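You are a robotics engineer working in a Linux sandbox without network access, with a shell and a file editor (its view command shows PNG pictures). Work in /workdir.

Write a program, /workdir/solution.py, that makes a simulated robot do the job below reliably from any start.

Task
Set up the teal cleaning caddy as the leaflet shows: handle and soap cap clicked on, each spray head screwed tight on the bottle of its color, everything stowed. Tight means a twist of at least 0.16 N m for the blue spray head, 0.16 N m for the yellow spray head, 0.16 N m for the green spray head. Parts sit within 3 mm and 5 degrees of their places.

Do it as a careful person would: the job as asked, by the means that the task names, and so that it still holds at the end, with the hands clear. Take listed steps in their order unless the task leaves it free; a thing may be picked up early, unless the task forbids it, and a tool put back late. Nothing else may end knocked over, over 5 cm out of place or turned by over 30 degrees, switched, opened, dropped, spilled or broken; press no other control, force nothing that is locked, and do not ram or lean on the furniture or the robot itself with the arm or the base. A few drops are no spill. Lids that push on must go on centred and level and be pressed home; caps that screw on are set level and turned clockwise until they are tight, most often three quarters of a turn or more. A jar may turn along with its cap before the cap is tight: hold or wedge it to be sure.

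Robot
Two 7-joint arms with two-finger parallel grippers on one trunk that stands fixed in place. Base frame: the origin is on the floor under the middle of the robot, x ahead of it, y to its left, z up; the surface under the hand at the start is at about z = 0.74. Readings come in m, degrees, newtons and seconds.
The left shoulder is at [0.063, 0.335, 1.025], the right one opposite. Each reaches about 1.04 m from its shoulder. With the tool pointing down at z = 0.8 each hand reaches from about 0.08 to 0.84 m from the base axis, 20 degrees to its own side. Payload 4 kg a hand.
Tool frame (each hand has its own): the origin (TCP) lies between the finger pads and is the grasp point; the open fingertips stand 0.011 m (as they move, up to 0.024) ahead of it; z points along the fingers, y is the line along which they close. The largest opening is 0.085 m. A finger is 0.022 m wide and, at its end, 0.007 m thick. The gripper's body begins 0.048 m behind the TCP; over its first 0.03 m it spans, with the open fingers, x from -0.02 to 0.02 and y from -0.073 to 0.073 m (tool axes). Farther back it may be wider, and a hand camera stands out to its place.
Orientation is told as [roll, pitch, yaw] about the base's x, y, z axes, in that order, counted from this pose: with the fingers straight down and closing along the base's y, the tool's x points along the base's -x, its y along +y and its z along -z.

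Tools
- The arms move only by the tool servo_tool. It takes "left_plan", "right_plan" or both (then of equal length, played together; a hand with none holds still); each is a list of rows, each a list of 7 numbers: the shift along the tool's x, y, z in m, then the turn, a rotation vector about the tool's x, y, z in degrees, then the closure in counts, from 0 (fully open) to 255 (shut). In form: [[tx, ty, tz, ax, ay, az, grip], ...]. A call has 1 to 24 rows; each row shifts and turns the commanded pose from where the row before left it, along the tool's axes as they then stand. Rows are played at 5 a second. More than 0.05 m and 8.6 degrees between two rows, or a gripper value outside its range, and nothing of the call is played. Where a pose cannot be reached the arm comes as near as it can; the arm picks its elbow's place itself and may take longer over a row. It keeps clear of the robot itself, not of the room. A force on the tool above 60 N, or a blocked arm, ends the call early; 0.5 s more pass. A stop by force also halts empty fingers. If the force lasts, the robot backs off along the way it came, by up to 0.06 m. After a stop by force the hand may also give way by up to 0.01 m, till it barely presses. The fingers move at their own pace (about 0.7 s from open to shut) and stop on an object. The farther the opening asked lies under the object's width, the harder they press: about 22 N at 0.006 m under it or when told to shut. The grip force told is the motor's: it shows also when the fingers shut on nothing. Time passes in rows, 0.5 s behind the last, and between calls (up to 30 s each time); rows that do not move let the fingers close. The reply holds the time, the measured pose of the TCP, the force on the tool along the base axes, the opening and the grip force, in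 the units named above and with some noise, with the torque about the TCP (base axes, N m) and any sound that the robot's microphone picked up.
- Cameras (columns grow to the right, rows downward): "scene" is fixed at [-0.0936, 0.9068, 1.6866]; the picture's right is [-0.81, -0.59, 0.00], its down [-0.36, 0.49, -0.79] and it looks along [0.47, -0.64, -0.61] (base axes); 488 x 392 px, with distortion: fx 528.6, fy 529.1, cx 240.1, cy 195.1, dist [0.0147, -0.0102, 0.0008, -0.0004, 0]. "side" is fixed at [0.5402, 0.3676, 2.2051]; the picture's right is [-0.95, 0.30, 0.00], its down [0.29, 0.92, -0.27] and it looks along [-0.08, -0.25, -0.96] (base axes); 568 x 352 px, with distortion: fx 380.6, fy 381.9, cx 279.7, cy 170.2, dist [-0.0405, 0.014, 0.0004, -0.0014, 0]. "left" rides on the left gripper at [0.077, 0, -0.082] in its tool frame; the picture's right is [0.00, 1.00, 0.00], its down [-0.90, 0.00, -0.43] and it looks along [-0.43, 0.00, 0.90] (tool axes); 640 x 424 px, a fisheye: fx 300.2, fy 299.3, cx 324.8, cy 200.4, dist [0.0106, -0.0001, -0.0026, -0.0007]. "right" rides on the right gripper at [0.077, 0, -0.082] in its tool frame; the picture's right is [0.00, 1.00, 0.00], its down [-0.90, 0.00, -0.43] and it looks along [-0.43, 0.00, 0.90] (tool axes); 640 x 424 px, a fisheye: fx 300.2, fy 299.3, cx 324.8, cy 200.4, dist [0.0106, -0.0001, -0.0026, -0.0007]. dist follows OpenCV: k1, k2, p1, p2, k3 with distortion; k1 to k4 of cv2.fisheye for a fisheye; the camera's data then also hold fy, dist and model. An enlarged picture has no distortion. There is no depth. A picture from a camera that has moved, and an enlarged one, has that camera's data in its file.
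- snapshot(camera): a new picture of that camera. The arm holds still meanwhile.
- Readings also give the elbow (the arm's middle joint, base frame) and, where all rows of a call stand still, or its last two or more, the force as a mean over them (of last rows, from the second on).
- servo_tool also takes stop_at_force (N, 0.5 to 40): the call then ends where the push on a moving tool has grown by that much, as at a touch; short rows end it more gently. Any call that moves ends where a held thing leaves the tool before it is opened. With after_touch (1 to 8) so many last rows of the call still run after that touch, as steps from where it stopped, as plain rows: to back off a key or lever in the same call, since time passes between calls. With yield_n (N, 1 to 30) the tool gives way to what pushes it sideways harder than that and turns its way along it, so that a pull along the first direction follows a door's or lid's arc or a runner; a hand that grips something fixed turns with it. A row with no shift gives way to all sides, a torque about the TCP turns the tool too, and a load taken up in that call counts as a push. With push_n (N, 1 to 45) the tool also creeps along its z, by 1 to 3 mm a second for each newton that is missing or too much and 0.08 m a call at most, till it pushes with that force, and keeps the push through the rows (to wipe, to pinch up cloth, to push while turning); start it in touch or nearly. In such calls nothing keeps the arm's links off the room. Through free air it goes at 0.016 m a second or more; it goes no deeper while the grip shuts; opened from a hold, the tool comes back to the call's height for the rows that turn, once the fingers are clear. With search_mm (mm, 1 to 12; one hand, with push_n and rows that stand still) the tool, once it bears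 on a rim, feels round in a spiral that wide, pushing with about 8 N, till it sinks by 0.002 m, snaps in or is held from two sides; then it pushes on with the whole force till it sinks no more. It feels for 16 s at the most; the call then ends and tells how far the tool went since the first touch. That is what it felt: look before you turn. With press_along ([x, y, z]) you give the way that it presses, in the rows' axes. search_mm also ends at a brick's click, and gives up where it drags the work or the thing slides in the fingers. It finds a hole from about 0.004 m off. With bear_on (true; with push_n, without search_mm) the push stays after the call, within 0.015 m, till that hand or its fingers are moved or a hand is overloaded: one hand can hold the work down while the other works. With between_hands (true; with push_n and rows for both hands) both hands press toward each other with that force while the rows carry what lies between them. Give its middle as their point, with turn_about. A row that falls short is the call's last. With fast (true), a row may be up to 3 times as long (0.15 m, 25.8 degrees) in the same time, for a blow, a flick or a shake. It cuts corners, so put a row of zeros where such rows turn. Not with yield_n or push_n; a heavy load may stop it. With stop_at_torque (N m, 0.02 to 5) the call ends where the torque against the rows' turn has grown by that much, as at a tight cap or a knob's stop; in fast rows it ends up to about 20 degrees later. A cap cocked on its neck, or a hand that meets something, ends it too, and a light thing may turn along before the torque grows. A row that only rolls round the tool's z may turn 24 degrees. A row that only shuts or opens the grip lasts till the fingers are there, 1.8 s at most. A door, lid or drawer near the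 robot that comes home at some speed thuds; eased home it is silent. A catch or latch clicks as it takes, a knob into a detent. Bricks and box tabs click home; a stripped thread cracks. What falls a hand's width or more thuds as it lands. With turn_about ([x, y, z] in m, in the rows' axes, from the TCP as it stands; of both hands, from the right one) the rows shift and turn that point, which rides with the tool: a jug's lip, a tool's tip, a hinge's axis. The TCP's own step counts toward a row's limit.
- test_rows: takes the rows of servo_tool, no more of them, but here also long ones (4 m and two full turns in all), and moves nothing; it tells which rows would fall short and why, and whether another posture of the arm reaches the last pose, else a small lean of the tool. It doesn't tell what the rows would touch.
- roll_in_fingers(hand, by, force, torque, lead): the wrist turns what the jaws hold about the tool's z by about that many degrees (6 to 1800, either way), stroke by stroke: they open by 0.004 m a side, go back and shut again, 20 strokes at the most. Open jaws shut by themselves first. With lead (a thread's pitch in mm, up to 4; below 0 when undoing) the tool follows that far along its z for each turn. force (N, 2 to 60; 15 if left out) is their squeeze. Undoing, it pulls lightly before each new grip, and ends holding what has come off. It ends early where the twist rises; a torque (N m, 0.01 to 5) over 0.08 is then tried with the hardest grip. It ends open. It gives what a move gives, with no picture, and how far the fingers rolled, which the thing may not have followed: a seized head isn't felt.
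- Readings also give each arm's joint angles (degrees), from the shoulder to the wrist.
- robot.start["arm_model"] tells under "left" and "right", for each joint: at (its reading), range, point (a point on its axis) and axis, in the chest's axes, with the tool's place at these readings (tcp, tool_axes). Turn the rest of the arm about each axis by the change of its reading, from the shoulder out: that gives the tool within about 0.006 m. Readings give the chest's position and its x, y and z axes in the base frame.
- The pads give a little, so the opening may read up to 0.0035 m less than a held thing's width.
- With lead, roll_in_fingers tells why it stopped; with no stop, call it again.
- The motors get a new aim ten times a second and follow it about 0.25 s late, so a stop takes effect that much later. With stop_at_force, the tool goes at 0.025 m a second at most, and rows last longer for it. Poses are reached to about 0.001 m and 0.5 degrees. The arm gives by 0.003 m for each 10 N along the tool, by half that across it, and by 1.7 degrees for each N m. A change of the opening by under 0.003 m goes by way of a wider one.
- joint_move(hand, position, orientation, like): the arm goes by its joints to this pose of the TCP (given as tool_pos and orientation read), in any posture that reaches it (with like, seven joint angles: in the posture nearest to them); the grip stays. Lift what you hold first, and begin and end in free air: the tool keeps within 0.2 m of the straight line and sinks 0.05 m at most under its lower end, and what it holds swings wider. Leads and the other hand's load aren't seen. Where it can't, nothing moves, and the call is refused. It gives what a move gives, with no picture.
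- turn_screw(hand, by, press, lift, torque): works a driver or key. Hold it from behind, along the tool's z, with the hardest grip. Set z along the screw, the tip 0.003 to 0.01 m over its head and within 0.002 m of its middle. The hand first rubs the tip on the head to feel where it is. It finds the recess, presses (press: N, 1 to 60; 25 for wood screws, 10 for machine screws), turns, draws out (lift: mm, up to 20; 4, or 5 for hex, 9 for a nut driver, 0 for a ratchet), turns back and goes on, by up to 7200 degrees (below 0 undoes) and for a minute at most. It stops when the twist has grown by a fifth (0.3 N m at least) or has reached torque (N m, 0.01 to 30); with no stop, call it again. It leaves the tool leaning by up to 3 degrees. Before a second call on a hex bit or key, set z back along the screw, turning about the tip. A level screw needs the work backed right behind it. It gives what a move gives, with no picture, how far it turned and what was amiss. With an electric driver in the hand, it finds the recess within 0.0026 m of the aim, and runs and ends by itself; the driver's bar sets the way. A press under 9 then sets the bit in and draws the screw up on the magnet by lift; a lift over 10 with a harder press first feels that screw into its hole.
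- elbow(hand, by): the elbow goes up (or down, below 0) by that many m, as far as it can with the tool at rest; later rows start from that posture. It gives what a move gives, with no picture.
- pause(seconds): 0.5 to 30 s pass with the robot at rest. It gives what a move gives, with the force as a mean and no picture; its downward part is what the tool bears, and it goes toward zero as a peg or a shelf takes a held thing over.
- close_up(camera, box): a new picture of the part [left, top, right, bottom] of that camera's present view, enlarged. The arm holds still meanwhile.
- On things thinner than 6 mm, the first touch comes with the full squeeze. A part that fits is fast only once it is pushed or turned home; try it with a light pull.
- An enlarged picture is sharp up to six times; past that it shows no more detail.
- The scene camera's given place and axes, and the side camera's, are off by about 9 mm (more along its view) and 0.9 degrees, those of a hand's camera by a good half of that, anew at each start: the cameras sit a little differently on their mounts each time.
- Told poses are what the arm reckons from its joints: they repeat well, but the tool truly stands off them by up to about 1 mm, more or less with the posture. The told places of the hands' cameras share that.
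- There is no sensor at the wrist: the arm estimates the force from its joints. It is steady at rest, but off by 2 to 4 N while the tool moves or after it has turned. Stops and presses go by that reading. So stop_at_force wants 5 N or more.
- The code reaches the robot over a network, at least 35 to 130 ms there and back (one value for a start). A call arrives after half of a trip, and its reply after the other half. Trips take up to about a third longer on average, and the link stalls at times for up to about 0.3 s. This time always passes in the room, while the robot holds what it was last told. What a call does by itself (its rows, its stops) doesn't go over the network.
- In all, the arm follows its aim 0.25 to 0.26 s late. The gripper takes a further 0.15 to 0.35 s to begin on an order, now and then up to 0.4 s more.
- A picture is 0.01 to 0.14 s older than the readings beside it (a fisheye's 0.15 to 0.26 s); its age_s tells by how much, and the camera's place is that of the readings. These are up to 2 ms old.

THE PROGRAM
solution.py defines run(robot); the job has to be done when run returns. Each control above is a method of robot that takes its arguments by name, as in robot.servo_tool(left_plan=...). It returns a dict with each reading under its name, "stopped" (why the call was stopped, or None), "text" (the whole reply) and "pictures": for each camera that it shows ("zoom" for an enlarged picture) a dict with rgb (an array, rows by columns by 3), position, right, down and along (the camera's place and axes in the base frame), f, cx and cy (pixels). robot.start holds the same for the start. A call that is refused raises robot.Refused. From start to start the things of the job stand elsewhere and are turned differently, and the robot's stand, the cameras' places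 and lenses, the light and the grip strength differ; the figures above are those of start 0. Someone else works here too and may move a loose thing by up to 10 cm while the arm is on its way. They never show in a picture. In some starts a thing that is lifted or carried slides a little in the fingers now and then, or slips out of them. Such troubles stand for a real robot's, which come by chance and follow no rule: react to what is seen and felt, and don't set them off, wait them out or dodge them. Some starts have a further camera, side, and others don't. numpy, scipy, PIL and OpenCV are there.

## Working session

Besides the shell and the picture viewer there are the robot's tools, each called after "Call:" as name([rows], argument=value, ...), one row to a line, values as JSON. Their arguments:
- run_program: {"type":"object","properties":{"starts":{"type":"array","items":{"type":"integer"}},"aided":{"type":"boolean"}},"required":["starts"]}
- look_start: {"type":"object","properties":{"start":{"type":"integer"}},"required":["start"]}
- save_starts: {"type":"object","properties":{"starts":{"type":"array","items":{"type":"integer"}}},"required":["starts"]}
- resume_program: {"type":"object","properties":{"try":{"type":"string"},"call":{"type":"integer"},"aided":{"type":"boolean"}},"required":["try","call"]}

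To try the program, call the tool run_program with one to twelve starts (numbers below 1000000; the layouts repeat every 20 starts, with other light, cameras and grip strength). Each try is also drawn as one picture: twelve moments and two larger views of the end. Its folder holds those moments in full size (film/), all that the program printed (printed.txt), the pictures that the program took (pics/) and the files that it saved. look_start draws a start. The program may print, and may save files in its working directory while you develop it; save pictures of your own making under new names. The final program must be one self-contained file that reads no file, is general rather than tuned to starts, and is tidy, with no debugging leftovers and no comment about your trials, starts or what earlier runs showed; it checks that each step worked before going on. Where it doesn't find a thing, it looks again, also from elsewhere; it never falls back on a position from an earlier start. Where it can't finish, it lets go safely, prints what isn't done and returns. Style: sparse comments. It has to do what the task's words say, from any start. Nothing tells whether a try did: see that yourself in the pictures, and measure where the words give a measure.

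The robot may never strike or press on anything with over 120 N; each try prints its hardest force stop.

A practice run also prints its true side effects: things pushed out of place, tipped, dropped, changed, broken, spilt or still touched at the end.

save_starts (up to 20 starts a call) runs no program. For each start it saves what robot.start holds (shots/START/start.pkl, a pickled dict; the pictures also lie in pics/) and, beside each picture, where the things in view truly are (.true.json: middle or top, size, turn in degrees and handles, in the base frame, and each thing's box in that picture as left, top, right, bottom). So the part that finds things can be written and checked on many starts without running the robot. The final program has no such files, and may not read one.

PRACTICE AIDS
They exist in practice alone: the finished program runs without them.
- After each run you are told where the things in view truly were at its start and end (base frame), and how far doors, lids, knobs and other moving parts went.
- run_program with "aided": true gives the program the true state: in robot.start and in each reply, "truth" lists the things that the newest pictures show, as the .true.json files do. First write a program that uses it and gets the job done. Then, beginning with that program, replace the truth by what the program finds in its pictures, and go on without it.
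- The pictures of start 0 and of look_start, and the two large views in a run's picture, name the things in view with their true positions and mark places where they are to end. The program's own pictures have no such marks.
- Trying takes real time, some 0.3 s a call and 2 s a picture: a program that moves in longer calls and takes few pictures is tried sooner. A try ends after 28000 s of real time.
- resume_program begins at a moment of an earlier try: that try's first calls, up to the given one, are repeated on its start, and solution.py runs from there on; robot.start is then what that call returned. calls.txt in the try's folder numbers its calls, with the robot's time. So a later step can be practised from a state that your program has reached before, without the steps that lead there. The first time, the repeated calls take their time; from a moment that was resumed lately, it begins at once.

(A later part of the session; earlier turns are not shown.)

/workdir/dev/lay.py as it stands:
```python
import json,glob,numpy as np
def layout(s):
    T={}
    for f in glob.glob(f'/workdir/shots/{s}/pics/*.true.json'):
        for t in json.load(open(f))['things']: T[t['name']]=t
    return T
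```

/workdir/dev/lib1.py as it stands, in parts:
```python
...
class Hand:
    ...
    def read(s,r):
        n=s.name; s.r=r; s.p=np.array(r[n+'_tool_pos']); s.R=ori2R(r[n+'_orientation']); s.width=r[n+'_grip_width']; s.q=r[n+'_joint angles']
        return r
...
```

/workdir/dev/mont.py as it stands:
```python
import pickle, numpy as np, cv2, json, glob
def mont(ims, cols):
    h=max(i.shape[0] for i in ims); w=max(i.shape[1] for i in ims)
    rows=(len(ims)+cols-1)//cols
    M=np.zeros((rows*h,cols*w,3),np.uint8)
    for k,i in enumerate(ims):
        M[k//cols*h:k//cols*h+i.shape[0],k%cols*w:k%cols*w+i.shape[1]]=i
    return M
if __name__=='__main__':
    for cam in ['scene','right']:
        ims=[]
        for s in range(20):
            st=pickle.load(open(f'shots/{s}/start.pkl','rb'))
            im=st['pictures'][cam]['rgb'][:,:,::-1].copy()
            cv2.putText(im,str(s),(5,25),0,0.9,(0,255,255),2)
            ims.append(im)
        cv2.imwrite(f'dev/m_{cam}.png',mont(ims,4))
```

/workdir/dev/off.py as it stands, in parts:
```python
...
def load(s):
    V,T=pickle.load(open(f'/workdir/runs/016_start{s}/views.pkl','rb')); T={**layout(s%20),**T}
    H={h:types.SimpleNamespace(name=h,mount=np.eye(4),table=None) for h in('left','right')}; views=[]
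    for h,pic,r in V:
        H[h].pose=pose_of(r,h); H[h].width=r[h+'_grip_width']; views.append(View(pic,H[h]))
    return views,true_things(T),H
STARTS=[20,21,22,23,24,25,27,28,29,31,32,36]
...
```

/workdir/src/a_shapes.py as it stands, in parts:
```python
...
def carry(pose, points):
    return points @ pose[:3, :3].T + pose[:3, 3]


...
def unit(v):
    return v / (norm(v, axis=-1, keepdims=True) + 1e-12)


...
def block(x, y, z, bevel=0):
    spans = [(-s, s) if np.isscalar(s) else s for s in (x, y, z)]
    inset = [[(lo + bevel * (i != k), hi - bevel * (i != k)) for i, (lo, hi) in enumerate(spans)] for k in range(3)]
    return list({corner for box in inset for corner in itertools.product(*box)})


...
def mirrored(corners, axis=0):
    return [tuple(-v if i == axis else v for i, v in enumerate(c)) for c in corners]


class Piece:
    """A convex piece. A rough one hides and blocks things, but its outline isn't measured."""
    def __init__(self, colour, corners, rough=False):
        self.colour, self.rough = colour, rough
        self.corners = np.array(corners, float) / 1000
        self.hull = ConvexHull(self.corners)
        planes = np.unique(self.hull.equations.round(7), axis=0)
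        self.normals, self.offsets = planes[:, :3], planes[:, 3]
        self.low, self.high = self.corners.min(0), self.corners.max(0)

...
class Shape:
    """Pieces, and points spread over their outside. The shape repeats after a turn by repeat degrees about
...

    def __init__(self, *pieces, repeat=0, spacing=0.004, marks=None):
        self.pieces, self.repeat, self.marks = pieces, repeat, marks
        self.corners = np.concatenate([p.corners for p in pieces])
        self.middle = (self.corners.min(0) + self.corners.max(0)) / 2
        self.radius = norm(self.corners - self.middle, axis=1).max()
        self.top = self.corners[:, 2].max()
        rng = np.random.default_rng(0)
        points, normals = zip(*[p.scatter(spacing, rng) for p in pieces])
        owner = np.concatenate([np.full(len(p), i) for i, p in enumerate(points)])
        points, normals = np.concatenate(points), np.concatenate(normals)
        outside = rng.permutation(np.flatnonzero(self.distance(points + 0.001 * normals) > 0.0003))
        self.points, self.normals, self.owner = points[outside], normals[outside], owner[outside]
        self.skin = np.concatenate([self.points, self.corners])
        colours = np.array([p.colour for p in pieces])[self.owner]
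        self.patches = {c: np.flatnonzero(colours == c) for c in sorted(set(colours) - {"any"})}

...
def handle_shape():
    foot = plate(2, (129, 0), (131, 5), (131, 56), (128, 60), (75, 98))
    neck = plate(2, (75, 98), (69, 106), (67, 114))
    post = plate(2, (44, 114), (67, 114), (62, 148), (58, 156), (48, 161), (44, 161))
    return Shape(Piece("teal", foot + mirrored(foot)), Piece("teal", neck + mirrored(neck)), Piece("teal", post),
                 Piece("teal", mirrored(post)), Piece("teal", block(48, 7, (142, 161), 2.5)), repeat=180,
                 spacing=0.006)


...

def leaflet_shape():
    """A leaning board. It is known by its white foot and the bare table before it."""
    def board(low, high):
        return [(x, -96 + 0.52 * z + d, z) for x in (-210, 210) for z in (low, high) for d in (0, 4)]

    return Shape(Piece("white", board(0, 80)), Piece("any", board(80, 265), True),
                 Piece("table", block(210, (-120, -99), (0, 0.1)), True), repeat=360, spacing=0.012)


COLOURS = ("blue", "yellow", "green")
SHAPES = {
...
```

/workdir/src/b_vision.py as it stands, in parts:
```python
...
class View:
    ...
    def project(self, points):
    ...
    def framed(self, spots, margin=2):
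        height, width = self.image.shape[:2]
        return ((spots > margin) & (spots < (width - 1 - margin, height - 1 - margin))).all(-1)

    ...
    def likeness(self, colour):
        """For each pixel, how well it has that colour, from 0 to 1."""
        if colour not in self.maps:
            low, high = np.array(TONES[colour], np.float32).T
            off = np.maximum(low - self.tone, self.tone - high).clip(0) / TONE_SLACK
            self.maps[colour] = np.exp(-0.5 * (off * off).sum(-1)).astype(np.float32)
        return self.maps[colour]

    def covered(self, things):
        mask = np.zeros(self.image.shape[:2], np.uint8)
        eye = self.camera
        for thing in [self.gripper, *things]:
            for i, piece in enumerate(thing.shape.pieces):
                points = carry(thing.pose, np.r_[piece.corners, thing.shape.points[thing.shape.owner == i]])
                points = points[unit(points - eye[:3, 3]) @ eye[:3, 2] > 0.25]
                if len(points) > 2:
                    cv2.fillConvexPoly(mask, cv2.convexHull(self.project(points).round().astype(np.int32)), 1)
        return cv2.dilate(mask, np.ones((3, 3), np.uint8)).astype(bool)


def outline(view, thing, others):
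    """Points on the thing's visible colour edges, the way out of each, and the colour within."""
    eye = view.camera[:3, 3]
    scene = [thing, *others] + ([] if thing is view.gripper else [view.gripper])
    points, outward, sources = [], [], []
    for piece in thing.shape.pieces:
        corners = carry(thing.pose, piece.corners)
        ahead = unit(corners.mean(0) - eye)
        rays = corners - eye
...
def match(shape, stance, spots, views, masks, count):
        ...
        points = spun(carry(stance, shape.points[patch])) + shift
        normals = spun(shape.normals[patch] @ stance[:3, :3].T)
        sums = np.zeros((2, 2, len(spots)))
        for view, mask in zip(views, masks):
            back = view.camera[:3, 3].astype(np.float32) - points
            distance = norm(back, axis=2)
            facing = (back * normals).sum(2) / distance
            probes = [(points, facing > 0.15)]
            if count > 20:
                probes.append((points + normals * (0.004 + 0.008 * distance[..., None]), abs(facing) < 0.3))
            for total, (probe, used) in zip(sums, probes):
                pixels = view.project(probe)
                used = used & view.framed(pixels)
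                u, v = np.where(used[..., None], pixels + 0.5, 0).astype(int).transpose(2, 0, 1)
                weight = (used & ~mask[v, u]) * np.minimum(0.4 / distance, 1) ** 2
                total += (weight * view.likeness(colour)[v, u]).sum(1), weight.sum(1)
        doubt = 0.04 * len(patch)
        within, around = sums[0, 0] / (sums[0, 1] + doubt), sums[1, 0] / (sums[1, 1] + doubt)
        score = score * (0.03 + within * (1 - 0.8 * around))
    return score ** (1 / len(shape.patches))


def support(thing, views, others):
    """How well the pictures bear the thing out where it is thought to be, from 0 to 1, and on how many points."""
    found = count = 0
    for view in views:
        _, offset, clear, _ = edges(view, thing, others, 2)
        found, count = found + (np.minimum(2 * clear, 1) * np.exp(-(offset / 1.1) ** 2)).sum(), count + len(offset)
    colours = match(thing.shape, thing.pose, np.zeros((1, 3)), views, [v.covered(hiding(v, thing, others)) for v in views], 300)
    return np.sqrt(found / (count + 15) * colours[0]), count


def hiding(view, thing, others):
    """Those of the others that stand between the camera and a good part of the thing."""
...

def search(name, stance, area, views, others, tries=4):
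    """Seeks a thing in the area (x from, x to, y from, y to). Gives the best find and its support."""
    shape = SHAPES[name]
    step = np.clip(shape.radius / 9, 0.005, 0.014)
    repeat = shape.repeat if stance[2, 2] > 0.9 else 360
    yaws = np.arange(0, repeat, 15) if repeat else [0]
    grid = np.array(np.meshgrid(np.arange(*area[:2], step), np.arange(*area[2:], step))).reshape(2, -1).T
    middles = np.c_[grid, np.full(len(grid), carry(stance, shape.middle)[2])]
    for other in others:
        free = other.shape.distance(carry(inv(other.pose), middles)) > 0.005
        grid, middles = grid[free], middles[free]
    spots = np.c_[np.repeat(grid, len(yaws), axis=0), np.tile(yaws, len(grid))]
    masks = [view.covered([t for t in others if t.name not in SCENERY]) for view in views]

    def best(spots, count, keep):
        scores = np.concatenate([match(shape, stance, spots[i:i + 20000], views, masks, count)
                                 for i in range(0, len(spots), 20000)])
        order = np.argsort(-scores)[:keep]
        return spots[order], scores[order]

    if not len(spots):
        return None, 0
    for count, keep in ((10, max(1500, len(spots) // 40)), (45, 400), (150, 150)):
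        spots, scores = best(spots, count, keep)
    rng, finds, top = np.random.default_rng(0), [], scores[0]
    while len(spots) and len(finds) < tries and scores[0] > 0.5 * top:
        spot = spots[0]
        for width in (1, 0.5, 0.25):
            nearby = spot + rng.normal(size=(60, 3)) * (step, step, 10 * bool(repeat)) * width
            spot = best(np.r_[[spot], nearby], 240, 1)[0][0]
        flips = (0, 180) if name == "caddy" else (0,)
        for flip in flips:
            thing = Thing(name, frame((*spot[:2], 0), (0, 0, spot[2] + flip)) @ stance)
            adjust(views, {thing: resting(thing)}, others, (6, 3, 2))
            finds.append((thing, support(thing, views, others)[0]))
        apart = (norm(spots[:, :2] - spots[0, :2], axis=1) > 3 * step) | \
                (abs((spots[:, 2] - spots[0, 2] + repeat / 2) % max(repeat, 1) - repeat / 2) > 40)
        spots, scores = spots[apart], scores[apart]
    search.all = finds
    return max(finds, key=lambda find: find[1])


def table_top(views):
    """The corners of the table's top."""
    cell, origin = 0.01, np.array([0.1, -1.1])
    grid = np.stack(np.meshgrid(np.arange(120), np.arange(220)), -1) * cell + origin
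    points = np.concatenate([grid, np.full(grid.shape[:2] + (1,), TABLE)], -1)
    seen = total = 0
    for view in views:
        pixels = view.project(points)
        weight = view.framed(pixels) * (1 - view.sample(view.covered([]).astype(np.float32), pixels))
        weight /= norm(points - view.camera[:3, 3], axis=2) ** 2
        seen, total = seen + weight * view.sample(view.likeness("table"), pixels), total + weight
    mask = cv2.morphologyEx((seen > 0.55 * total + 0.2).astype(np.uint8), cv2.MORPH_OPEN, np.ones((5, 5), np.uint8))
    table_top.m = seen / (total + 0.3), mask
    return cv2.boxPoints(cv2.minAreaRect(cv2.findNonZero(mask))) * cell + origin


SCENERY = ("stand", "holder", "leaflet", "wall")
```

View /workdir/dev/t.png

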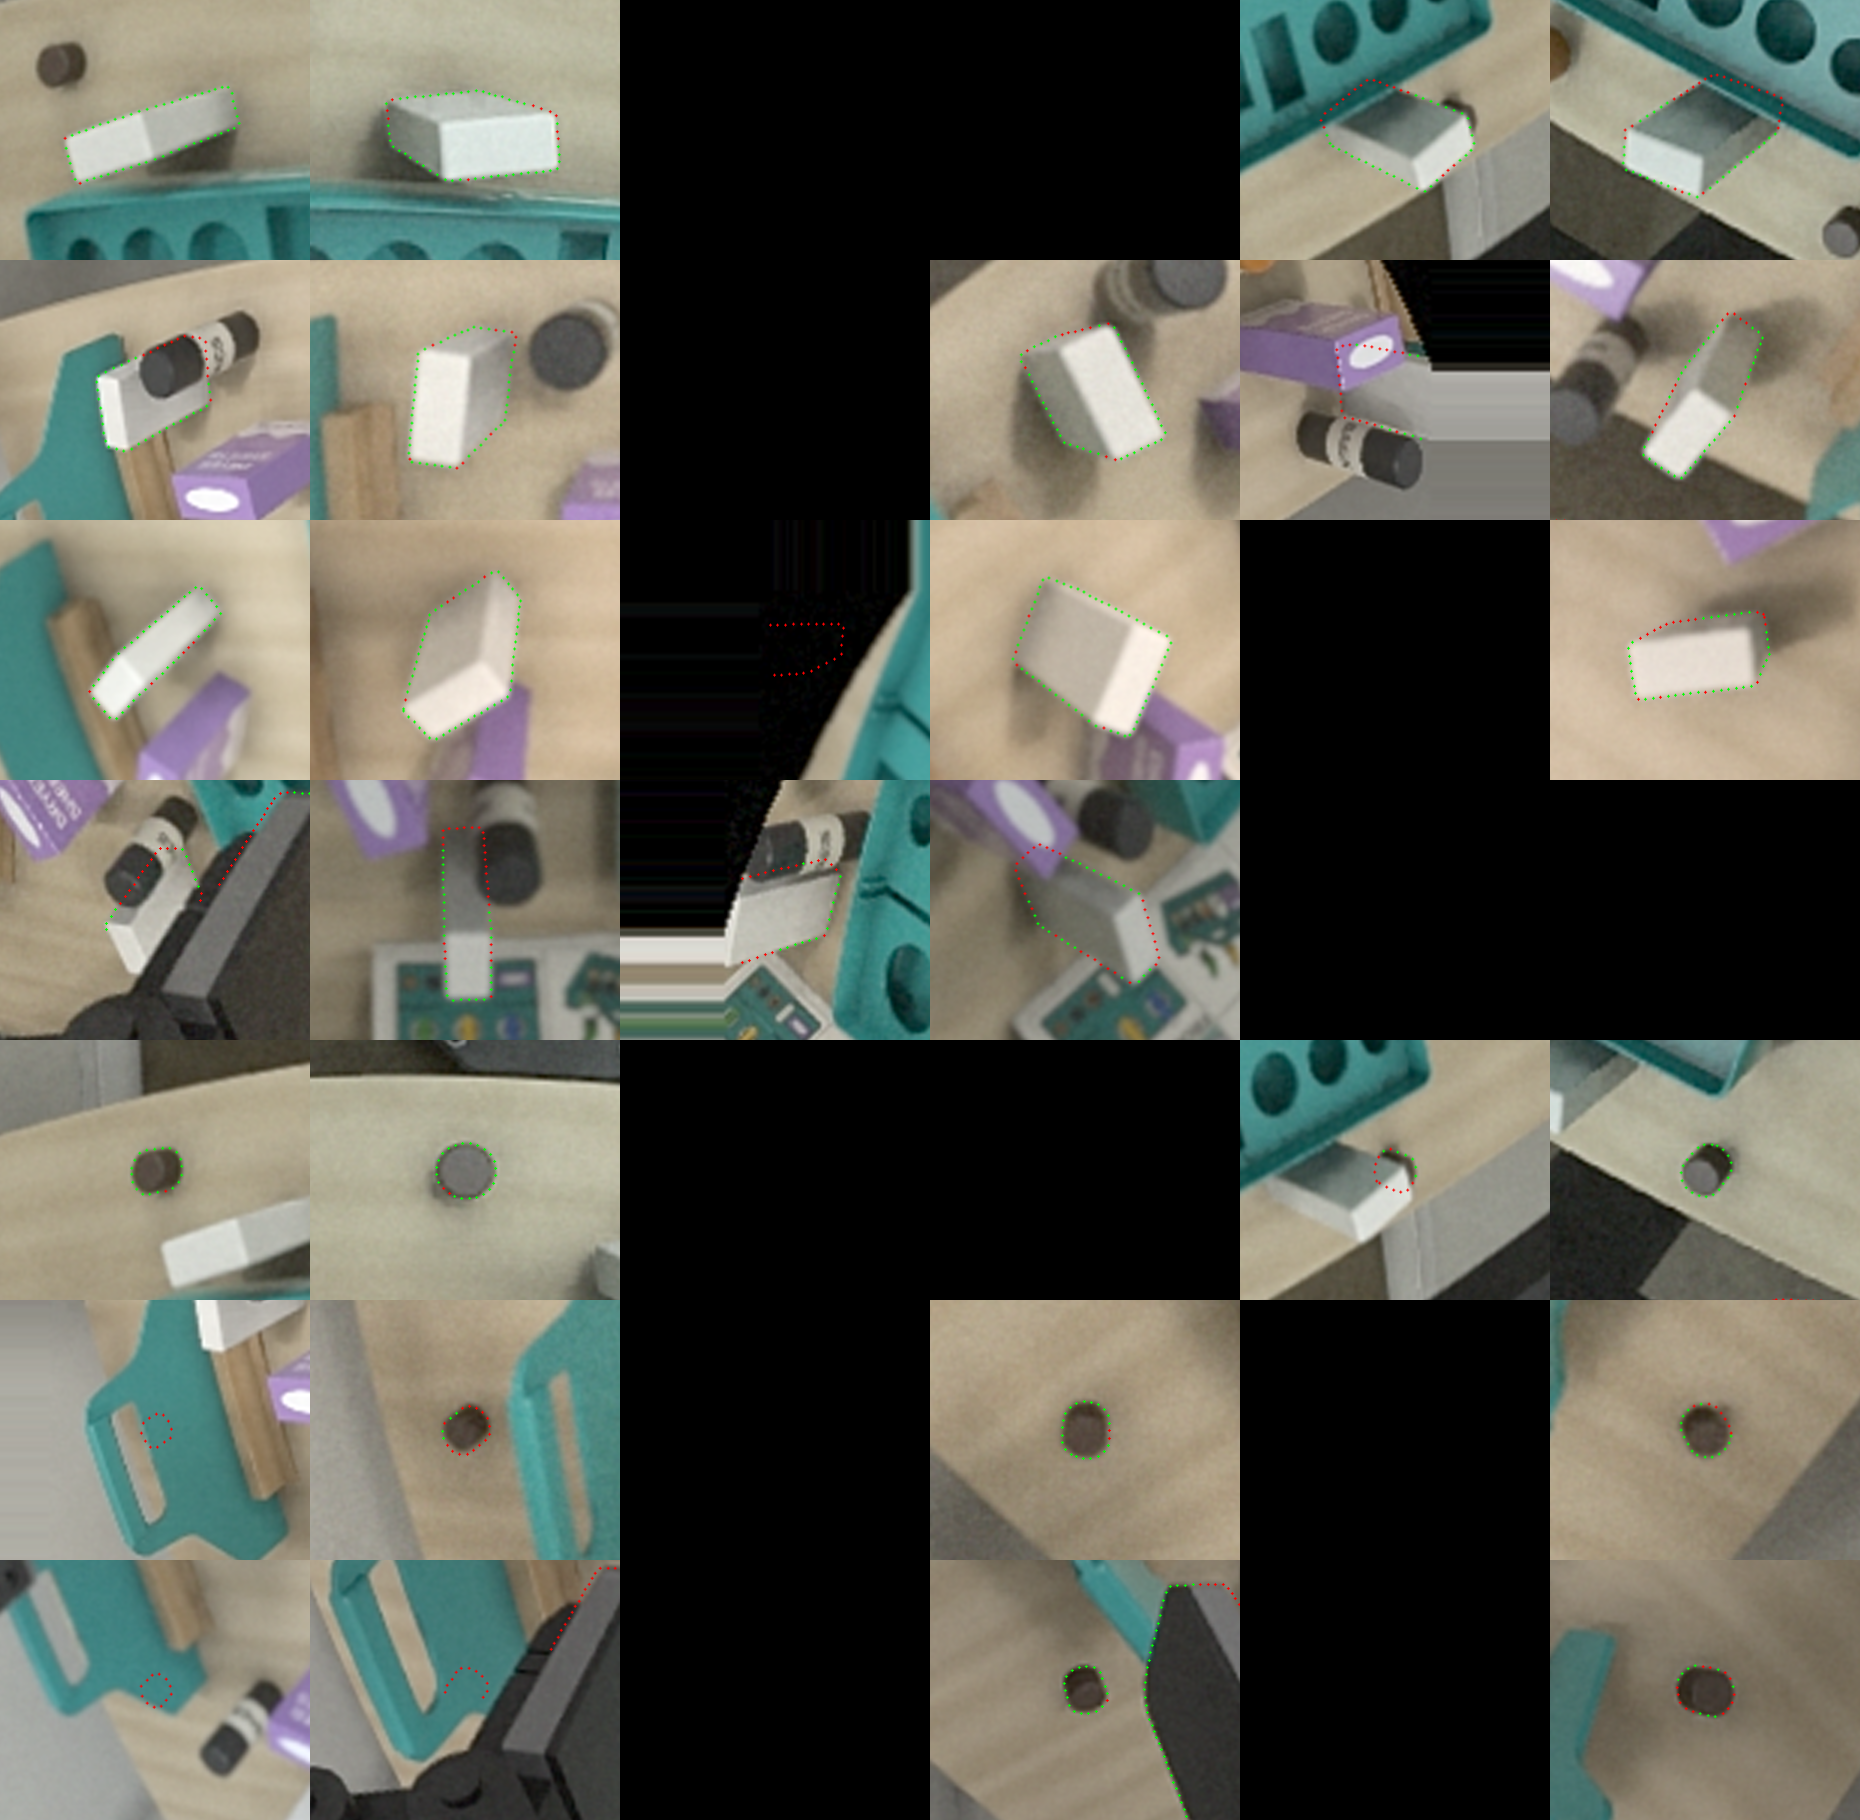

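```bash
cd /workdir; export OMP_NUM_THREADS=1 OPENBLAS_NUM_THREADS=1; python3 - <<'E'
import sys; sys.path.insert(0,'dev')
from off import *
for s in STARTS:
    V,T,H=load(s); o=[]
    for v in V[:2]:
        m=np.max([w.lens['rgb'].max(2) for w in V if w.hand is v.hand],0)>28
        y,x=np.nonzero(m); r=np.hypot((x-v.lens['cx'])/v.lens['f'],(y-v.lens['cy'])/v.lens['fy']); r2=np.hypot(x-319.5,y-211.5)
        o+=[round(np.percentile(r,99.9),3),round(np.percentile(r2,99.9)),round(v.lens['f']),v.lens['rgb'].shape[:2]]
    print(s,*o)
E
python3 dev/t12.py 20:handle 24:handle 29:handle 22:handle
```

```text
20 1.125 346 300 (424, 640) 1.128 346 300 (424, 640)
21 1.128 346 300 (424, 640) 1.128 346 300 (424, 640)
22 1.128 346 300 (424, 640) 1.125 345 300 (424, 640)
23 1.128 346 300 (424, 640) 1.129 347 300 (424, 640)
24 1.13 347 300 (424, 640) 1.128 346 300 (424, 640)
25 1.13 347 300 (424, 640) 1.131 347 300 (424, 640)
27 1.128 346 300 (424, 640) 1.129 347 300 (424, 640)
28 1.129 347 300 (424, 640) 1.126 346 300 (424, 640)
29 1.125 345 300 (424, 640) 1.131 347 300 (424, 640)
31 1.127 346 300 (424, 640) 1.127 346 300 (424, 640)
32 1.131 347 300 (424, 640) 1.128 346 300 (424, 640)
36 1.126 345 300 (424, 640) 1.129 347 300 (424, 640)
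20:handle [ 0.577 -0.444  0.746] true sup [  0.5 526. ] match [np.float64(0.91), np.float64(0.46), np.float64(0.44)] found [ 0.587 -0.443  0.746] 0.3 [np.float64(0.65), np.float64(0.39), np.float64(0.43)]
24:handle [ 0.598 -0.376  0.746] true sup [  0.48 515.  ] match [np.float64(0.97), np.float64(0.46), np.float64(0.45)] found [ 0.598 -0.377  0.746] 0.49 [np.float64(0.97), np.float64(0.45), np.float64(0.45)]
29:handle [ 0.498 -0.464  0.746] true sup [  0.51 700.  ] match [np.float64(0.96), np.float64(0.45), np.float64(0.45)] found [ 0.535 -0.468  0.746] 0.25 [np.float64(0.55), np.float64(0.42), np.float64(0.52)]
22:handle [ 0.648 -0.384  0.746] true sup [  0.47 517.  ] match [np.float64(0.9), np.float64(0.42), np.float64(0.41)] found [ 0.646 -0.384  0.746] 0.32 [np.float64(0.95), np.float64(0.43), np.float64(0.42)]
```

View /workdir/dev/t.png

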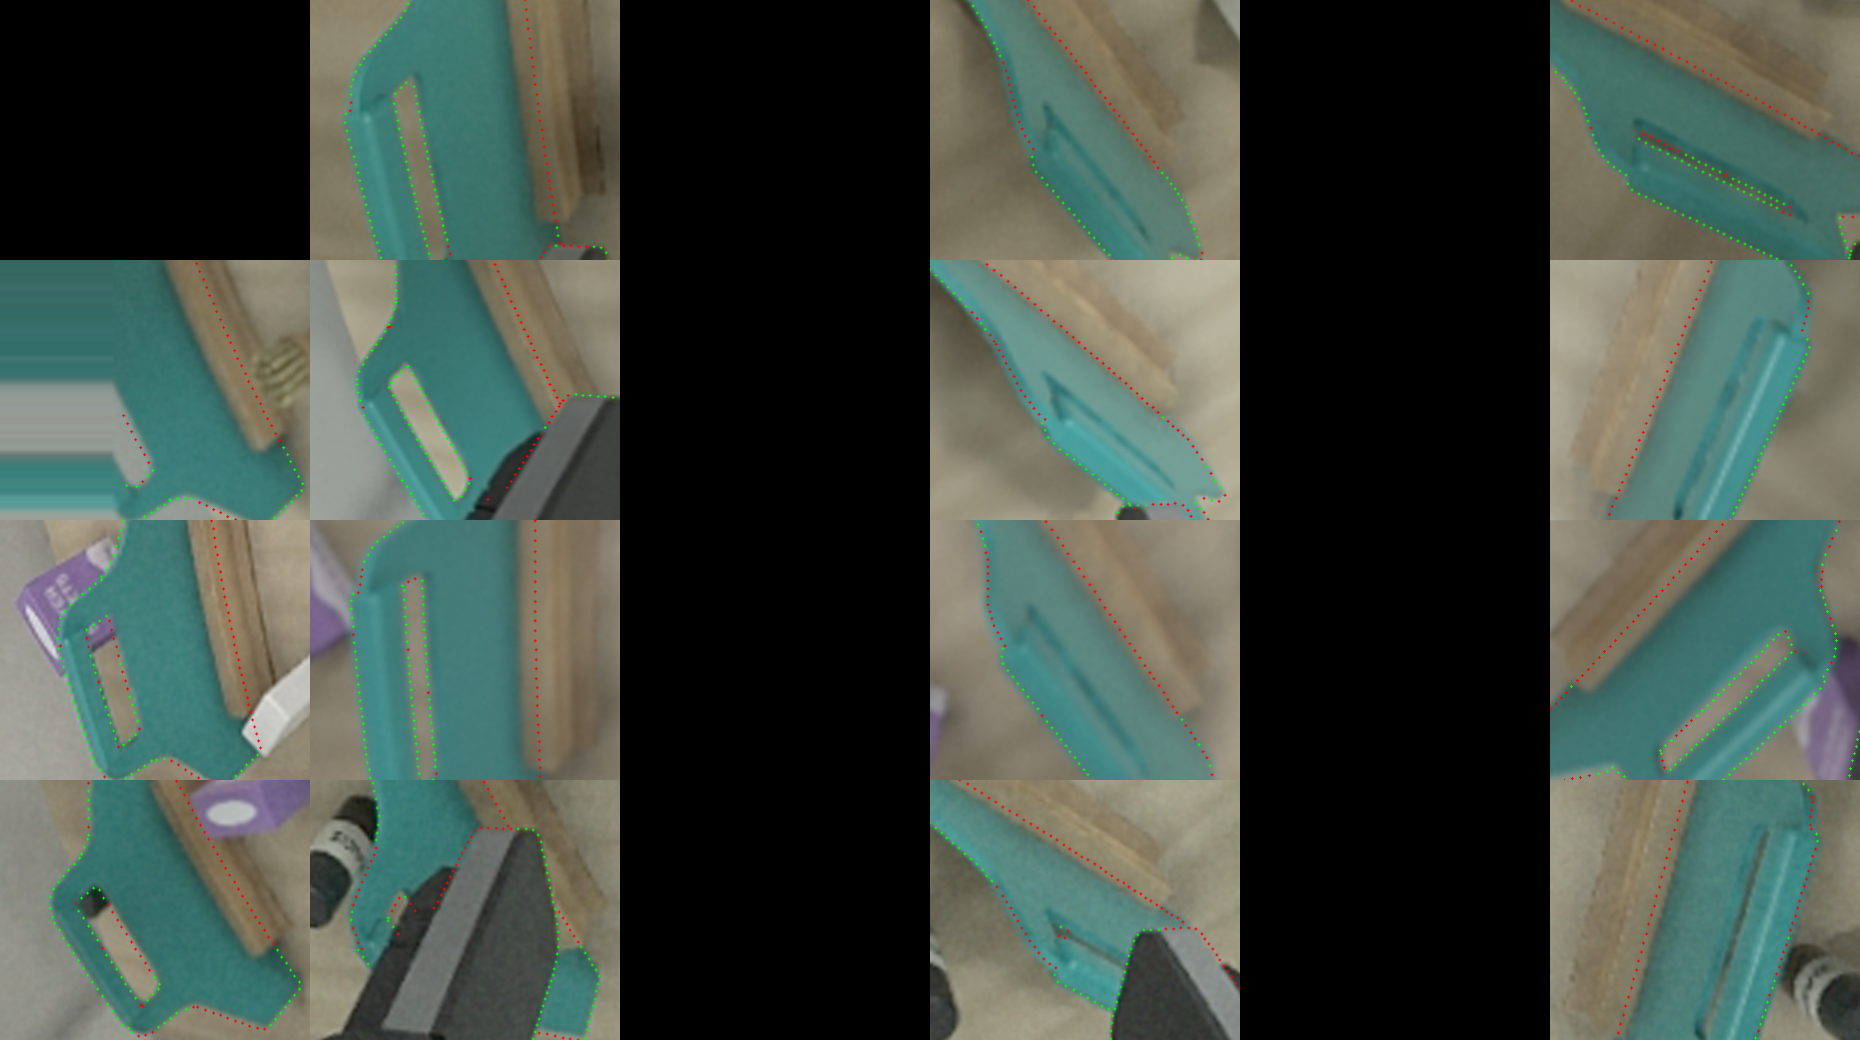

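```bash
cd /workdir; export OMP_NUM_THREADS=1 OPENBLAS_NUM_THREADS=1; python3 - <<'E'
s=open('src/a_shapes.py').read()
s=s.replace('''    def __init__(self, *pieces, repeat=0, spacing=0.004, marks=None):
        self.pieces, self.repeat, self.marks = pieces, repeat, marks''','''    def __init__(self, *pieces, repeat=0, spacing=0.004, marks=None, flat=False):
        self.pieces, self.repeat, self.marks, self.flat = pieces, repeat, marks, flat''')
s=s.replace('''repeat=180,
                 spacing=0.006)''','''repeat=180,
                 spacing=0.006, flat=True)''')
a=s.index('def leaflet_shape'); b=s.index('COLOURS =')
s=s[:a]+'''def leaflet_shape():
    """A leaning board on a prop. It is known by its white foot and the bare table before it."""
    def board(low, high):
        return [(x, -94 + 0.466 * z + d, z) for x in (-210, 210) for z in (low, high) for d in (0, 4)]

    return Shape(Piece("white", board(0, 80)), Piece("any", board(80, 265) + block(205, (-85, 96), (0, 1)), True),
                 Piece("table", block(210, (-120, -97), (0, 0.1)), True), repeat=360, spacing=0.012, flat=True)


'''+s[b:]
open('src/a_shapes.py','w').write(s)
s=open('src/b_vision.py').read()
s=s.replace("            if count > 20:","            if count > 20 and not shape.flat:")
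s=s.replace('''        return ((spots > margin) & (spots < (width - 1 - margin, height - 1 - margin))).all(-1)''','''        u, v = spots[..., 0], spots[..., 1]
        within = (u - self.lens["cx"]) ** 2 + (v - self.lens["cy"]) ** 2 < (1.11 * self.lens["f"] - margin) ** 2
        return within & (u > margin) & (v > margin) & (u < width - 1 - margin) & (v < height - 1 - margin)''')
s=s.replace("others, tries=4):","others, tries=10):")
s=s.replace("masks = [view.covered([t for t in others if t.name not in SCENERY]) for view in views]","masks = [view.covered([t for t in others if t.name not in OPEN_WORK]) for view in views]")
s=s.replace('SCENERY = ("stand", "holder", "leaflet", "wall")','OPEN_WORK = ("stand", "holder", "wall")\nSCENERY = OPEN_WORK')
s=s.replace("    while len(spots) and len(finds) < tries and scores[0] > 0.5 * top:","    while len(spots) and len(finds) < tries and scores[0] > 0.5 * top and not (len(finds) > 1 and max(s for _, s in finds) > 0.56):")
s=s.replace("others, (6, 3, 2))","others, (8, 4, 3, 2))")
s=s.replace("(45, 400), (150, 150))","(45, 700), (150, 400))")
open('src/b_vision.py','w').write(s)
E
(python3 dev/t8.py 20 21 22 23 24 25 > /tmp/a &  python3 dev/t8.py 27 28 29 31 32 36 > /tmp/b; wait); cat /tmp/a /tmp/b
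```

```text
20 34s cca .65/.55 hha .69/.00 bhe .72/.25 yhe .69/.26 ghe .69/.33 lle **336mm 141d .33/.32 bbo .74/.00 ybo .75/.00 gbo **596mm 0d .19/.18 dbo **22mm 76d .47/.34 sso .63/.00 bro **218mm 0d .20/.20 eer **4mm 17d .51/.51 bbr .68/.20 sca .74/.36 [0.46  0.037] 127 0.94
21 30s cca .63/.42 hha .72/.00 bhe .64/.00 yhe .62/.00 ghe .61/.00 lle .68/.28 bbo .66/.00 ybo .71/.00 gbo .71/.00 dbo .66/.19 sso .72/.00 bro .78/.00 eer .75/.17 bbr .75/.27 sca .76/.36 [ 0.887 -0.035] -90 0.99
22 36s cca .64/.53 hha .66/.00 bhe .63/.36 yhe .64/.00 ghe .67/.00 lle .64/.57 bbo .62/.00 ybo **313mm 0d .30/.16 gbo **483mm 0d .18/.16 dbo .58/.00 sso .71/.00 bro .76/.19 eer .65/.37 bbr .65/.27 sca .71/.39 [0.785 0.069] -90 0.89
23 30s cca .65/.53 hha .69/.00 bhe .65/.22 yhe .65/.31 ghe .67/.00 lle .78/.62 bbo .69/.27 ybo .67/.00 gbo .67/.00 dbo .59/.20 sso .69/.00 bro .64/.00 eer **554mm 78d .47/.26 bbr .77/.33 sca .56/.39 [0.836 0.012] -90 0.94
24 28s cca .47/.42 hha .69/.00 bhe .69/.00 yhe .63/.00 ghe .58/.00 lle .80/.65 bbo .57/.15 ybo .53/.00 gbo .62/.00 dbo .65/.27 sso .70/.00 bro .70/.00 eer .70/.35 bbr .75/.27 sca .77/.40 [0.776 0.08 ] -93 0.9
25 28s cca .62/.50 hha .61/.00 bhe .61/.18 yhe .59/.28 ghe .68/.35 lle .71/.59 bbo .58/.17 ybo .54/.00 gbo .58/.00 dbo .51/.32 sso .64/.00 bro .59/.00 eer .76/.31 bbr .74/.23 sca .75/.29 [0.832 0.027] -89 0.95
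27 29s cca .71/.56 hha .62/.00 bhe .57/.00 yhe .55/.29 ghe .61/.00 lle .61/.59 bbo .59/.00 ybo .61/.00 gbo .66/.19 dbo .56/.33 sso .75/.00 bro .64/.18 eer **507mm 72d .41/.36 bbr .71/.22 sca .75/.30 [0.757 0.149] -177 1.0
28 36s cca .52/.43 hha .70/.00 bhe .70/.00 yhe .60/.00 ghe .62/.35 lle .51/.50 bbo .63/.00 ybo .67/.00 gbo .62/.17 dbo .65/.00 sso .73/.00 bro .69/.20 eer .71/.23 bbr .72/.40 sca .54/.42 [0.921 0.088] 179 1.05
29 30s cca .64/.56 hha .72/.00 bhe .64/.20 yhe .64/.00 ghe .70/.24 lle .72/.68 bbo .72/.24 ybo .64/.00 gbo .68/.00 dbo .68/.47 sso .69/.00 bro .72/.00 eer .77/.14 bbr .60/.23 sca .77/.22 [ 0.78  -0.064] -89 0.9
31 31s cca .63/.50 hha .61/.00 bhe .62/.25 yhe .60/.00 ghe .67/.44 lle .75/.62 bbo .69/.00 ybo .64/.00 gbo .70/.00 dbo .65/.40 sso .70/.00 bro .73/.14 eer .72/.19 bbr **471mm 0d .33/.28 sca .77/.27 [0.836 0.117] -90 0.94
32 32s cca .72/.57 hha .67/.00 bhe .57/.00 yhe .49/.22 ghe .61/.24 lle .67/.52 bbo .59/.13 ybo .48/.00 gbo .65/.19 dbo .68/.41 sso .69/.00 bro .64/.00 eer .68/.38 bbr .71/.00 sca .71/.28 [0.784 0.064] -90 0.89
36 24s cca .66/.56 hha .54/.28 bhe .68/.26 yhe .69/.00 ghe .66/.31 lle .71/.68 bbo .73/.29 ybo .76/.00 gbo .63/.00 dbo .62/.00 sso .72/.00 bro .67/.15 eer **11mm 58d .61/.59 bbr .74/.38 sca .70/.46 [0.88  0.095] -90 1.0
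```

```bash
cd /workdir; export OMP_NUM_THREADS=1 OPENBLAS_NUM_THREADS=1; python3 - <<'E'
s=open('src/a_shapes.py').read()
s=s.replace('''    """A leaning board on a prop. It is known by its white foot and the bare table before it."""''','''    """A leaning board on a prop. It is known by its white foot and the bare table around that."""''')
s=s.replace('''    return Shape(Piece("white", board(0, 80)), Piece("any", board(80, 265) + block(205, (-85, 96), (0, 1)), True),
                 Piece("table", block(210, (-120, -97), (0, 0.1)), True), repeat=360, spacing=0.012, flat=True)''','''    beside = block((215, 265), (-110, -40), (0, 0.1))
    bare = [Piece("table", c, True) for c in (block(210, (-112, -97), (0, 0.1)), beside, mirrored(beside))]
    return Shape(Piece("white", board(0, 80)), Piece("any", board(80, 265) + block(205, (-85, 96), (0, 1)), True),
                 *bare, repeat=360, spacing=0.012, flat=True)''')
open('src/a_shapes.py','w').write(s)
s=open('src/b_vision.py').read()
a=s.index('    def covered(self'); b=s.index('def outline(')
s=s[:a]+'''    def covered(self, thing):
        mask = np.zeros(self.image.shape[:2], np.uint8)
        eye = self.camera
        for i, piece in enumerate(thing.shape.pieces):
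            points = carry(thing.pose, np.r_[piece.corners, thing.shape.points[thing.shape.owner == i]])
            points = points[unit(points - eye[:3, 3]) @ eye[:3, 2] > 0.25]
            if len(points) > 2 and piece.colour != "table":
                cv2.fillConvexPoly(mask, cv2.convexHull(self.project(points).round().astype(np.int32)), 1)
        return cv2.dilate(mask, np.ones((3, 3), np.uint8)).astype(bool)

    def witness(self, colours, things):
        """For each colour, how much each pixel counts. Where a known thing shows, only a colour that it
        hasn't tells anything: that something stands before it."""
        weights = {colour: (~self.covered(self.gripper)).astype(np.float32) for colour in colours}
        for thing in things:
            mask = self.covered(thing)
            for colour, weight in weights.items():
                weight[mask] *= 0 if colour in thing.shape.patches else self.likeness(colour)[mask]
        return weights


'''+s[b:]
s=s.replace("weight = (used & ~mask[v, u]) *","weight = used * mask[colour][v, u] *")
s=s.replace("[v.covered(hiding(v, thing, others)) for v in views]","[v.witness(thing.shape.patches, hiding(v, thing, others)) for v in views]")
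s=s.replace("masks = [view.covered([t for t in others if t.name not in OPEN_WORK]) for view in views]","masks = [view.witness(shape.patches, [t for t in others if t.name != \"wall\"]) for view in views]")
s=s.replace("view.covered([]).astype","view.covered(view.gripper).astype")
s=s.replace("    yaws = np.arange(0, repeat, 15) if repeat else [0]","    yaws = np.arange(-120, -59, 5) if name == \"leaflet\" else np.arange(0, repeat, 15) if repeat else [0]")
open('src/b_vision.py','w').write(s)
E
sed -i "s/^ORDER=.*/ORDER=['caddy','handle','blue head','yellow head','green head','blue bottle','yellow bottle','green bottle','dryer box','soap','bag roll','brush','leaflet','eraser','soap cap']/; s/F\[5\]/F[12]/g" dev/t8.py dev/t12.py; sed -i 's/masks=\[v.covered.*/masks=[v.witness(t.shape.patches,F) for v in V]/' dev/t12.py
(python3 dev/t8.py 20 21 22 23 24 25 > /tmp/a &  python3 dev/t8.py 27 28 29 31 32 36 > /tmp/b; wait); cat /tmp/a /tmp/b
```

```text
20 24s cca .65/.55 hha .69/.00 bhe .72/.25 yhe .69/.26 ghe .69/.32 bbo .74/.00 ybo .74/.00 gbo .70/.00 dbo .66/.31 sso .64/.00 bro .53/.23 bbr .70/.20 lle **88mm 31d .34/.34 eer .65/.37 sca .75/.36 [ 0.788 -0.005] -123 0.94
21 21s cca .63/.42 hha .72/.00 bhe .64/.00 yhe .62/.00 ghe .61/.00 bbo .66/.00 ybo .69/.00 gbo .71/.00 dbo .66/.00 sso .72/.00 bro .78/.15 bbr .75/.27 lle .77/.34 eer .75/.18 sca .76/.50 [ 0.887 -0.035] -90 0.99
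22 23s cca .64/.53 hha .66/.00 bhe .63/.36 yhe .64/.00 ghe .67/.00 bbo .62/.00 ybo .60/.22 gbo .70/.18 dbo .58/.00 sso .71/.00 bro .75/.00 bbr .65/.27 lle .76/.31 eer **571mm 29d .31/.28 sca .64/.33 [ 0.785 -0.036] -90 0.89
23 33s cca .65/.53 hha .69/.00 bhe .65/.22 yhe .65/.31 ghe .67/.00 bbo .69/.27 ybo .67/.00 gbo .67/.00 dbo .59/.20 sso .69/.00 bro .64/.00 bbr .77/.34 lle .81/.63 eer **554mm 78d .47/.26 sca .56/.37 [0.836 0.012] -90 0.94
24 41s cca .47/.42 hha .69/.00 bhe .69/.00 yhe .63/.00 ghe .58/.00 bbo .57/.15 ybo .53/.15 gbo .62/.00 dbo .65/.27 sso .70/.00 bro .65/.00 bbr .75/.27 lle .80/.00 eer .70/.35 sca .77/.40 [0.776 0.08 ] -93 0.9
25 35s cca .62/.50 hha .61/.00 bhe .61/.18 yhe .59/.28 ghe .68/.35 bbo .58/.15 ybo .54/.00 gbo .58/.00 dbo .51/.31 sso .64/.00 bro .59/.17 bbr .74/.00 lle .76/.31 eer .76/.32 sca .75/.29 [0.832 0.027] -89 0.95
27 27s cca .71/.56 hha .62/.00 bhe .57/.00 yhe .55/.29 ghe .61/.00 bbo .63/.00 ybo .61/.00 gbo .66/.19 dbo .56/.33 sso .75/.00 bro .64/.00 bbr .71/.29 lle .38/.35 eer **507mm 72d .41/.37 sca .75/.29 [0.836 0.03 ] -101 1.0
28 24s cca .52/.43 hha .70/.00 bhe .70/.00 yhe .60/.00 ghe .62/.35 bbo .63/.00 ybo .67/.00 gbo .62/.00 dbo .65/.00 sso .73/.00 bro .69/.20 bbr .72/.39 lle .49/.33 eer .71/.00 sca **221mm 0d .42/.42 [ 0.9   -0.033] -96 1.05
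29 24s cca .64/.56 hha .72/.00 bhe .64/.20 yhe .64/.00 ghe .70/.24 bbo .72/.25 ybo .64/.00 gbo .68/.00 dbo .68/.47 sso .69/.00 bro .72/.00 bbr .60/.23 lle .63/.32 eer .77/.46 sca .77/.33 [0.779 0.003] -90 0.9
31 32s cca .63/.50 hha .61/.00 bhe .62/.25 yhe .60/.00 ghe .67/.44 bbo .69/.00 ybo .64/.00 gbo .70/.00 dbo .65/.42 sso .70/.00 bro .73/.21 bbr .73/.00 lle .76/.27 eer .72/.13 sca .77/.27 [0.836 0.116] -90 0.94
32 35s cca .72/.57 hha .67/.00 bhe .57/.00 yhe .49/.22 ghe .61/.24 bbo .59/.13 ybo .48/.00 gbo .65/.19 dbo .67/.35 sso .69/.00 bro .64/.14 bbr .71/.00 lle .74/.24 eer .68/.38 sca .71/.34 [0.785 0.064] -90 0.89
36 34s cca .66/.56 hha .54/.28 bhe .68/.26 yhe .69/.00 ghe .66/.31 bbo .73/.29 ybo .76/.00 gbo .63/.13 dbo .62/.00 sso .72/.00 bro .67/.20 bbr .74/.36 lle .79/.30 eer **11mm 58d .61/.59 sca .69/.46 [0.88  0.095] -90 1.0
```

```bash
cd /workdir; export OMP_NUM_THREADS=1 OPENBLAS_NUM_THREADS=1; cat > dev/t13.py <<'E'
from off import *
cal=pickle.load(open('dev/cal.pkl','rb')); ims=[]
for s in (21,23,24,27,29,31):
    V,T,H=load(s)
    for h in H.values(): h.mount=cal[s][0][h.name]
    c=table_top(V); x1=c[:,0].max(); y0=c[:,1].min(); print(s,c[:,0].min().round(2),x1.round(2),y0.round(2),c[:,1].max().round(2))
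    for v in (V[3],V[5]):
        im=(255*(v.lens['rgb'][:,:,::-1]/255)**0.7).astype(np.uint8).copy()
        for g,col in((0,(0,0,255)),(0.1,(0,255,0)),(0.2,(255,0,0))):
            L=np.linspace(-.5,1.2,80); Z=np.linspace(0,1.2,60)
            P=np.r_[np.c_[L,0*L+y0-g,0*L],np.c_[0*L+x1+g/2,L-.5,0*L],np.c_[0*Z+x1+0.03,0*Z+y0-g,Z]]
            for u in v.project(P): cv2.circle(im,tuple(u.round().astype(int).clip(-9999,9999)),1,col,-1)
        ims.append(cv2.resize(im,None,fx=.75,fy=.75,interpolation=cv2.INTER_AREA))
cv2.imwrite('dev/t.png',mont(ims,4))
E
python3 dev/t13.py
```

```text
21 0.4 0.99 -0.64 0.57
23 0.35 0.94 -0.59 0.63
24 0.3 0.89 -0.55 0.67
27 0.4 1.0 -0.55 0.68
29 0.3 0.89 -0.7 0.53
31 0.35 0.94 -0.49 0.73
```

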